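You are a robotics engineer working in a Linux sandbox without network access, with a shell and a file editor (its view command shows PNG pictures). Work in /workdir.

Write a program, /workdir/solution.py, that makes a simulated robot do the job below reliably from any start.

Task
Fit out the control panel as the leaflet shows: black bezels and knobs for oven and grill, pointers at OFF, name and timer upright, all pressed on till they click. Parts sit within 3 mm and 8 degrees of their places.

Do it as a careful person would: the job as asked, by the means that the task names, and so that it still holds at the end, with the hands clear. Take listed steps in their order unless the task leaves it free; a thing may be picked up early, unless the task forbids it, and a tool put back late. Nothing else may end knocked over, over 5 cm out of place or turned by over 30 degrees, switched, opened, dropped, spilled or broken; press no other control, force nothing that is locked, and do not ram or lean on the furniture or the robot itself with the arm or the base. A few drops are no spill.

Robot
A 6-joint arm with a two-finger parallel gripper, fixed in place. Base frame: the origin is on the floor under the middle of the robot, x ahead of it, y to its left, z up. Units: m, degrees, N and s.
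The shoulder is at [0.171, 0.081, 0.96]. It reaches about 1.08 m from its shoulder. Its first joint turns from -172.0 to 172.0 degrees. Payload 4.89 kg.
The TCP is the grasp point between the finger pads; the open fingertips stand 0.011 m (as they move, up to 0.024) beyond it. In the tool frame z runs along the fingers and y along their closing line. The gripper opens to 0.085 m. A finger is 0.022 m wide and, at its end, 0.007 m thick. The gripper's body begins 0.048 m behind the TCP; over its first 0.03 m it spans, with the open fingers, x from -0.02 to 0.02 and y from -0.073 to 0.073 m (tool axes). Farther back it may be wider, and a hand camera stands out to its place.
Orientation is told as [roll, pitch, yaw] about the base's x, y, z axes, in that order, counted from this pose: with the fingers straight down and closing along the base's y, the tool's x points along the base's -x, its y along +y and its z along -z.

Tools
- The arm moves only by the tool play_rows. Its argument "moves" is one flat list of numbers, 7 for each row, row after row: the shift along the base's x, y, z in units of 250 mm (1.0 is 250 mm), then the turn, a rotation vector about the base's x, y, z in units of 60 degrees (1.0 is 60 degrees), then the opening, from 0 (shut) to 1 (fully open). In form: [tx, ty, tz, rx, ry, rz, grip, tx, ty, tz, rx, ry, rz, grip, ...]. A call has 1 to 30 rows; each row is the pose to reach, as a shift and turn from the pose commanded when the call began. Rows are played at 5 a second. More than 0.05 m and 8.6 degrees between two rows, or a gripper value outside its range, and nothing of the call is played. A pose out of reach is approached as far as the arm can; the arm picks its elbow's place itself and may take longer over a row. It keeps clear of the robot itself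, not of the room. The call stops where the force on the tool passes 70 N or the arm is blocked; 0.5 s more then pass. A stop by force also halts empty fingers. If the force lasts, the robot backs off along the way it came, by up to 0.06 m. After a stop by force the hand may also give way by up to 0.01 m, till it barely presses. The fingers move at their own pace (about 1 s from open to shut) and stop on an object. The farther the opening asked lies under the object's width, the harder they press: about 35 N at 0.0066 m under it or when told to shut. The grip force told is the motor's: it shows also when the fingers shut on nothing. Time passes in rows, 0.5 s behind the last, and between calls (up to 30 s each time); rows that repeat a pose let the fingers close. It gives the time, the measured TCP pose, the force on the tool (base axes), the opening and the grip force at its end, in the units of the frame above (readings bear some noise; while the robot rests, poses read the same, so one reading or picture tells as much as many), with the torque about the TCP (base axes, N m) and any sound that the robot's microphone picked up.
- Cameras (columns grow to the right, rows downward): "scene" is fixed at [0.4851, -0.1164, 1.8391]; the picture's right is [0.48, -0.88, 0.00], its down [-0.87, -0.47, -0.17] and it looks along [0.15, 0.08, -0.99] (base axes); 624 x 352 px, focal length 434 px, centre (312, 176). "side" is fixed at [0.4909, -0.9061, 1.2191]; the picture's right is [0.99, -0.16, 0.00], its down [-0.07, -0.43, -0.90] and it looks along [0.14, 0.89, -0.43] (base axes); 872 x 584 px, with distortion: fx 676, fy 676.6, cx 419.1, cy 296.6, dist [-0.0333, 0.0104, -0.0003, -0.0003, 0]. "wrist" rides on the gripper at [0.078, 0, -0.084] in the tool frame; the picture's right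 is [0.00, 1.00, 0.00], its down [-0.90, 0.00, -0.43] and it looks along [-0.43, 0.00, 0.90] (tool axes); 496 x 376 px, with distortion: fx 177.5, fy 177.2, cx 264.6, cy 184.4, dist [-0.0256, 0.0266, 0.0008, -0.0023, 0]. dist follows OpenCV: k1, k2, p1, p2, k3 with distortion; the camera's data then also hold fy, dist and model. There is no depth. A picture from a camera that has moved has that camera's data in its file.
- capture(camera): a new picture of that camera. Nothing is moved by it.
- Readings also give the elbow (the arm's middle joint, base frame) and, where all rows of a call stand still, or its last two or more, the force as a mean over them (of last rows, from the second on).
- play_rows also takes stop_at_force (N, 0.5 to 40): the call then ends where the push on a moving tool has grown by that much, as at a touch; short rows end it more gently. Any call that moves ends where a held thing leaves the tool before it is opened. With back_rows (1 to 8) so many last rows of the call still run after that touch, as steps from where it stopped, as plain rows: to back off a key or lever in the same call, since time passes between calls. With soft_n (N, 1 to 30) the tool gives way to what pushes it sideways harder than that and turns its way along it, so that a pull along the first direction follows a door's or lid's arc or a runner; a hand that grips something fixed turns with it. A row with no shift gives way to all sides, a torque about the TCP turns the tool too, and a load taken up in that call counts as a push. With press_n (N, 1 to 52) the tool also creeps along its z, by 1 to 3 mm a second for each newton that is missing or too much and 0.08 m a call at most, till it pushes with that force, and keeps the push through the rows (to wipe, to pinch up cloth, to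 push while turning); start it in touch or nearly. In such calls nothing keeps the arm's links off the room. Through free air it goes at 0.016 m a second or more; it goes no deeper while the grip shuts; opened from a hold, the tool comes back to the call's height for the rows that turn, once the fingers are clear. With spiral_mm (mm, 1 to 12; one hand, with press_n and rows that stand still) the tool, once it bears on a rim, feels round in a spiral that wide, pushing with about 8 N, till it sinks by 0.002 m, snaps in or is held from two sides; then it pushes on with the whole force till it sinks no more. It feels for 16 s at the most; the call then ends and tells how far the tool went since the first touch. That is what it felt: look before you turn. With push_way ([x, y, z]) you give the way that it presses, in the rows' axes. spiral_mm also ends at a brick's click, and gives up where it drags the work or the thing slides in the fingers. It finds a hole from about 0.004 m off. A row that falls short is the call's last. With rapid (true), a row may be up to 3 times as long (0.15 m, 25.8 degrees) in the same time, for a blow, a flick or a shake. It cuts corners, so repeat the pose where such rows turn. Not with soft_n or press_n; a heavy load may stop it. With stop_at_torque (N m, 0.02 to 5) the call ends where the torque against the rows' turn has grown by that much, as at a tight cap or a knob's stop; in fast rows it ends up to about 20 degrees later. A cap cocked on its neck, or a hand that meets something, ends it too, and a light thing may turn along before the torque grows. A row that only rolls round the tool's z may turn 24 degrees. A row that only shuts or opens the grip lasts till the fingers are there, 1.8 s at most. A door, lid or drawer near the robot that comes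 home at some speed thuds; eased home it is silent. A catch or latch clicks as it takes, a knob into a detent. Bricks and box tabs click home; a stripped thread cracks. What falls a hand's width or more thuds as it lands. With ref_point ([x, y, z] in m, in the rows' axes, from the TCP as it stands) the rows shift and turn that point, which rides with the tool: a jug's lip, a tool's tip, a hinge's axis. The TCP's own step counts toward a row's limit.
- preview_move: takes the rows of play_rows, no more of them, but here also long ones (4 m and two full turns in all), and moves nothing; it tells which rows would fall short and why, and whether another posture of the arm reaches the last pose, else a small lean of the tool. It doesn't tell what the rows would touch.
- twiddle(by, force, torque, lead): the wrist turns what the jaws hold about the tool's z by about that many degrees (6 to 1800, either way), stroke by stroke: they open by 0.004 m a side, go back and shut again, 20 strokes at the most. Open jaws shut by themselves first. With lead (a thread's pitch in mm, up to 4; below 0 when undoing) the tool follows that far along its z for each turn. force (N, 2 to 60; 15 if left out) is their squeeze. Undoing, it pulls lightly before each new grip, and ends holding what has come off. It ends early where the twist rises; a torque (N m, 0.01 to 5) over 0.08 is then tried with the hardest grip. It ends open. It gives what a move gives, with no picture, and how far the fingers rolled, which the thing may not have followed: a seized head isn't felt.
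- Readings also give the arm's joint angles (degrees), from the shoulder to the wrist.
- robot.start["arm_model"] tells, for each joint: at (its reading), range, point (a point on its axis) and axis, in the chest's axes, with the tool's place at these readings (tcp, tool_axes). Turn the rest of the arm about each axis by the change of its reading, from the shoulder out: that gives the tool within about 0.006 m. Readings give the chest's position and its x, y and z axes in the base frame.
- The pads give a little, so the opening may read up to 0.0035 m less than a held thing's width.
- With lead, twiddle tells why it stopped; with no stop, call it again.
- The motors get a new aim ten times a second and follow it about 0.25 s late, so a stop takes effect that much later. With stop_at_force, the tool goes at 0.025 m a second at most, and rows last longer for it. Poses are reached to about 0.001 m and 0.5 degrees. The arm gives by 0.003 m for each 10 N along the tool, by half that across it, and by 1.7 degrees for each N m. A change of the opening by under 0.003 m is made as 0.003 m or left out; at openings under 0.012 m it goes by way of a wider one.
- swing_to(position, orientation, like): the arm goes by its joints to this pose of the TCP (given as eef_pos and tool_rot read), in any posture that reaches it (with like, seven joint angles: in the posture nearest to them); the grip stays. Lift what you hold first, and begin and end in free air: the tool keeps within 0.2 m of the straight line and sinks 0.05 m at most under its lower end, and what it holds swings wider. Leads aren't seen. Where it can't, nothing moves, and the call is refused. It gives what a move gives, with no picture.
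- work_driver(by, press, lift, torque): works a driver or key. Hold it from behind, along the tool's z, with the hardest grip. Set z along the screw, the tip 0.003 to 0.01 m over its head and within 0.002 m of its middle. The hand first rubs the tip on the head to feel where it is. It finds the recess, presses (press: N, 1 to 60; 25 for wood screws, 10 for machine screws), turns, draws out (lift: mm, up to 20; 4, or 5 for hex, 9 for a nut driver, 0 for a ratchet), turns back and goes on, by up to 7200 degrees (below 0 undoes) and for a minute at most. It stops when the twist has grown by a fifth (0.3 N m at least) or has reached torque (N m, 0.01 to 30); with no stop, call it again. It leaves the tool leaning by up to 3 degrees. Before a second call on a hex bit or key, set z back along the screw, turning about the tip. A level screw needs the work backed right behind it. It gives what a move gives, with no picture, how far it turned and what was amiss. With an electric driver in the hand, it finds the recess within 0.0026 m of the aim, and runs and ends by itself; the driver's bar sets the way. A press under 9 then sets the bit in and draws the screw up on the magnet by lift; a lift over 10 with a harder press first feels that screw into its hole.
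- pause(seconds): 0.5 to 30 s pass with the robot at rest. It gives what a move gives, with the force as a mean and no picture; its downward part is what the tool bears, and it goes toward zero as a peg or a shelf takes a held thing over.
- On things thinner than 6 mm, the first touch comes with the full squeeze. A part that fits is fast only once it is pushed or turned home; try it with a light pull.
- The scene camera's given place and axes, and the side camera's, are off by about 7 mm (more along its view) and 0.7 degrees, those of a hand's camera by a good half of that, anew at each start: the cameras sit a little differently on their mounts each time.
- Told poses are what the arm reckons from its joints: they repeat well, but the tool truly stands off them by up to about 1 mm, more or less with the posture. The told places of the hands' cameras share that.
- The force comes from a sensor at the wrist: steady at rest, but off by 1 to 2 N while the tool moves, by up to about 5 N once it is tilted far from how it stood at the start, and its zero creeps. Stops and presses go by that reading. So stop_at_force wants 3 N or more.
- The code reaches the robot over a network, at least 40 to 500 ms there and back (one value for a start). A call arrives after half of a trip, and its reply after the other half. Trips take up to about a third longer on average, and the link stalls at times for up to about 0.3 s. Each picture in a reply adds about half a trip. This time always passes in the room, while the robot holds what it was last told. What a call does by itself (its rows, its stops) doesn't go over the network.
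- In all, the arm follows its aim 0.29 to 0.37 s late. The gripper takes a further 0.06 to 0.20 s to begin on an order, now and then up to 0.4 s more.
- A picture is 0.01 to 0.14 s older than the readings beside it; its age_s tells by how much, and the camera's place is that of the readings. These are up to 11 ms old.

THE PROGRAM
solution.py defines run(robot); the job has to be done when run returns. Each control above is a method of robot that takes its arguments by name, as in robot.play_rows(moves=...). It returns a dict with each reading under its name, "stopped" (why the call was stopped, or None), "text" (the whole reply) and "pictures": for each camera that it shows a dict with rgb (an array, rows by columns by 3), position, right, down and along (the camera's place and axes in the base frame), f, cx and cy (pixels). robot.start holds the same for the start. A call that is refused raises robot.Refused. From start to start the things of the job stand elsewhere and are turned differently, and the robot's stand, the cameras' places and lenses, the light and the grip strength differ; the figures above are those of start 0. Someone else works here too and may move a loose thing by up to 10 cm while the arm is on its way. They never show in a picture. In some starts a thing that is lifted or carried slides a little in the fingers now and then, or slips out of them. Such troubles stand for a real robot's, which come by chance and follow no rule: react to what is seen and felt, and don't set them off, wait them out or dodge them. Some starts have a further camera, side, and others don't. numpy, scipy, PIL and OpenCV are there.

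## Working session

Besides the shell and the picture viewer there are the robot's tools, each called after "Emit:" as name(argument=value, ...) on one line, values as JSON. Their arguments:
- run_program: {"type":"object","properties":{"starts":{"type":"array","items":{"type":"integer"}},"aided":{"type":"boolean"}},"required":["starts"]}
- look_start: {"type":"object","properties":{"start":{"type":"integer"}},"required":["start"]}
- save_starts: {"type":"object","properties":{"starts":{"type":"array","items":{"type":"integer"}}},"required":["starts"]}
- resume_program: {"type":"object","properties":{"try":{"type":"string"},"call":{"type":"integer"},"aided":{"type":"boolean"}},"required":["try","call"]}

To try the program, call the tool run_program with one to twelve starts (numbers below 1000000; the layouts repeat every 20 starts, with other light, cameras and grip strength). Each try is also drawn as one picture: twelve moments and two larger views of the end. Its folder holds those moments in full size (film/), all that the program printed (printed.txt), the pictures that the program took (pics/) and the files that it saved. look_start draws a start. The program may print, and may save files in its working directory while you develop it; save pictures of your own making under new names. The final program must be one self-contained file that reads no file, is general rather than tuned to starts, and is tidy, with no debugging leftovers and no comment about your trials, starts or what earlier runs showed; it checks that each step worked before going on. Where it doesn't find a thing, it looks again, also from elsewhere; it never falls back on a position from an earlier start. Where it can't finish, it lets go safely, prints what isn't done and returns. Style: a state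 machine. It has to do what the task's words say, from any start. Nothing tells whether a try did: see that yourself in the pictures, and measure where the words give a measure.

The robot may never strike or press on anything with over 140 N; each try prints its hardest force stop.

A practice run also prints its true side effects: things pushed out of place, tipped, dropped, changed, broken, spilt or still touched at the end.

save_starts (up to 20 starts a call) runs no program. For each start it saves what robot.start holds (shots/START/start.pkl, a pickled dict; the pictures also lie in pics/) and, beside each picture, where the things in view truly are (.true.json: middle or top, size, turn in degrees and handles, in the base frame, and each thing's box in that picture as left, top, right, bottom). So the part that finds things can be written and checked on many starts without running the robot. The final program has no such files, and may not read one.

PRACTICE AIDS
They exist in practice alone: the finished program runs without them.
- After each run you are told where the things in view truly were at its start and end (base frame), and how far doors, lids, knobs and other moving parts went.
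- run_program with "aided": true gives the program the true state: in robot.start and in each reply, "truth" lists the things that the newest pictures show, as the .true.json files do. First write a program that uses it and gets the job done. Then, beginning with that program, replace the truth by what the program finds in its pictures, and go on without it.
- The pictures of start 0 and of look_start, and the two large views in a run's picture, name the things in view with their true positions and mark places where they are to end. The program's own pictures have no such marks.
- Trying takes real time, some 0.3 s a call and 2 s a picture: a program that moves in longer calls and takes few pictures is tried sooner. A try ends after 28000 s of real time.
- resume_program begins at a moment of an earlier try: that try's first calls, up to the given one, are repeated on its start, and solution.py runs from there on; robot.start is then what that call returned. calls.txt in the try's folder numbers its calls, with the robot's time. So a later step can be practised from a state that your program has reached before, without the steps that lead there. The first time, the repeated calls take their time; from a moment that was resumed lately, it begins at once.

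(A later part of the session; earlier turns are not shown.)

```bash
cd /workdir && md5sum solution.py final_v2.py && python3 -m py_compile solution.py && echo ok
```

```text
638b3fbd4e0cfb1098afb9df9668d42d  solution.py
638b3fbd4e0cfb1098afb9df9668d42d  final_v2.py
ok
```

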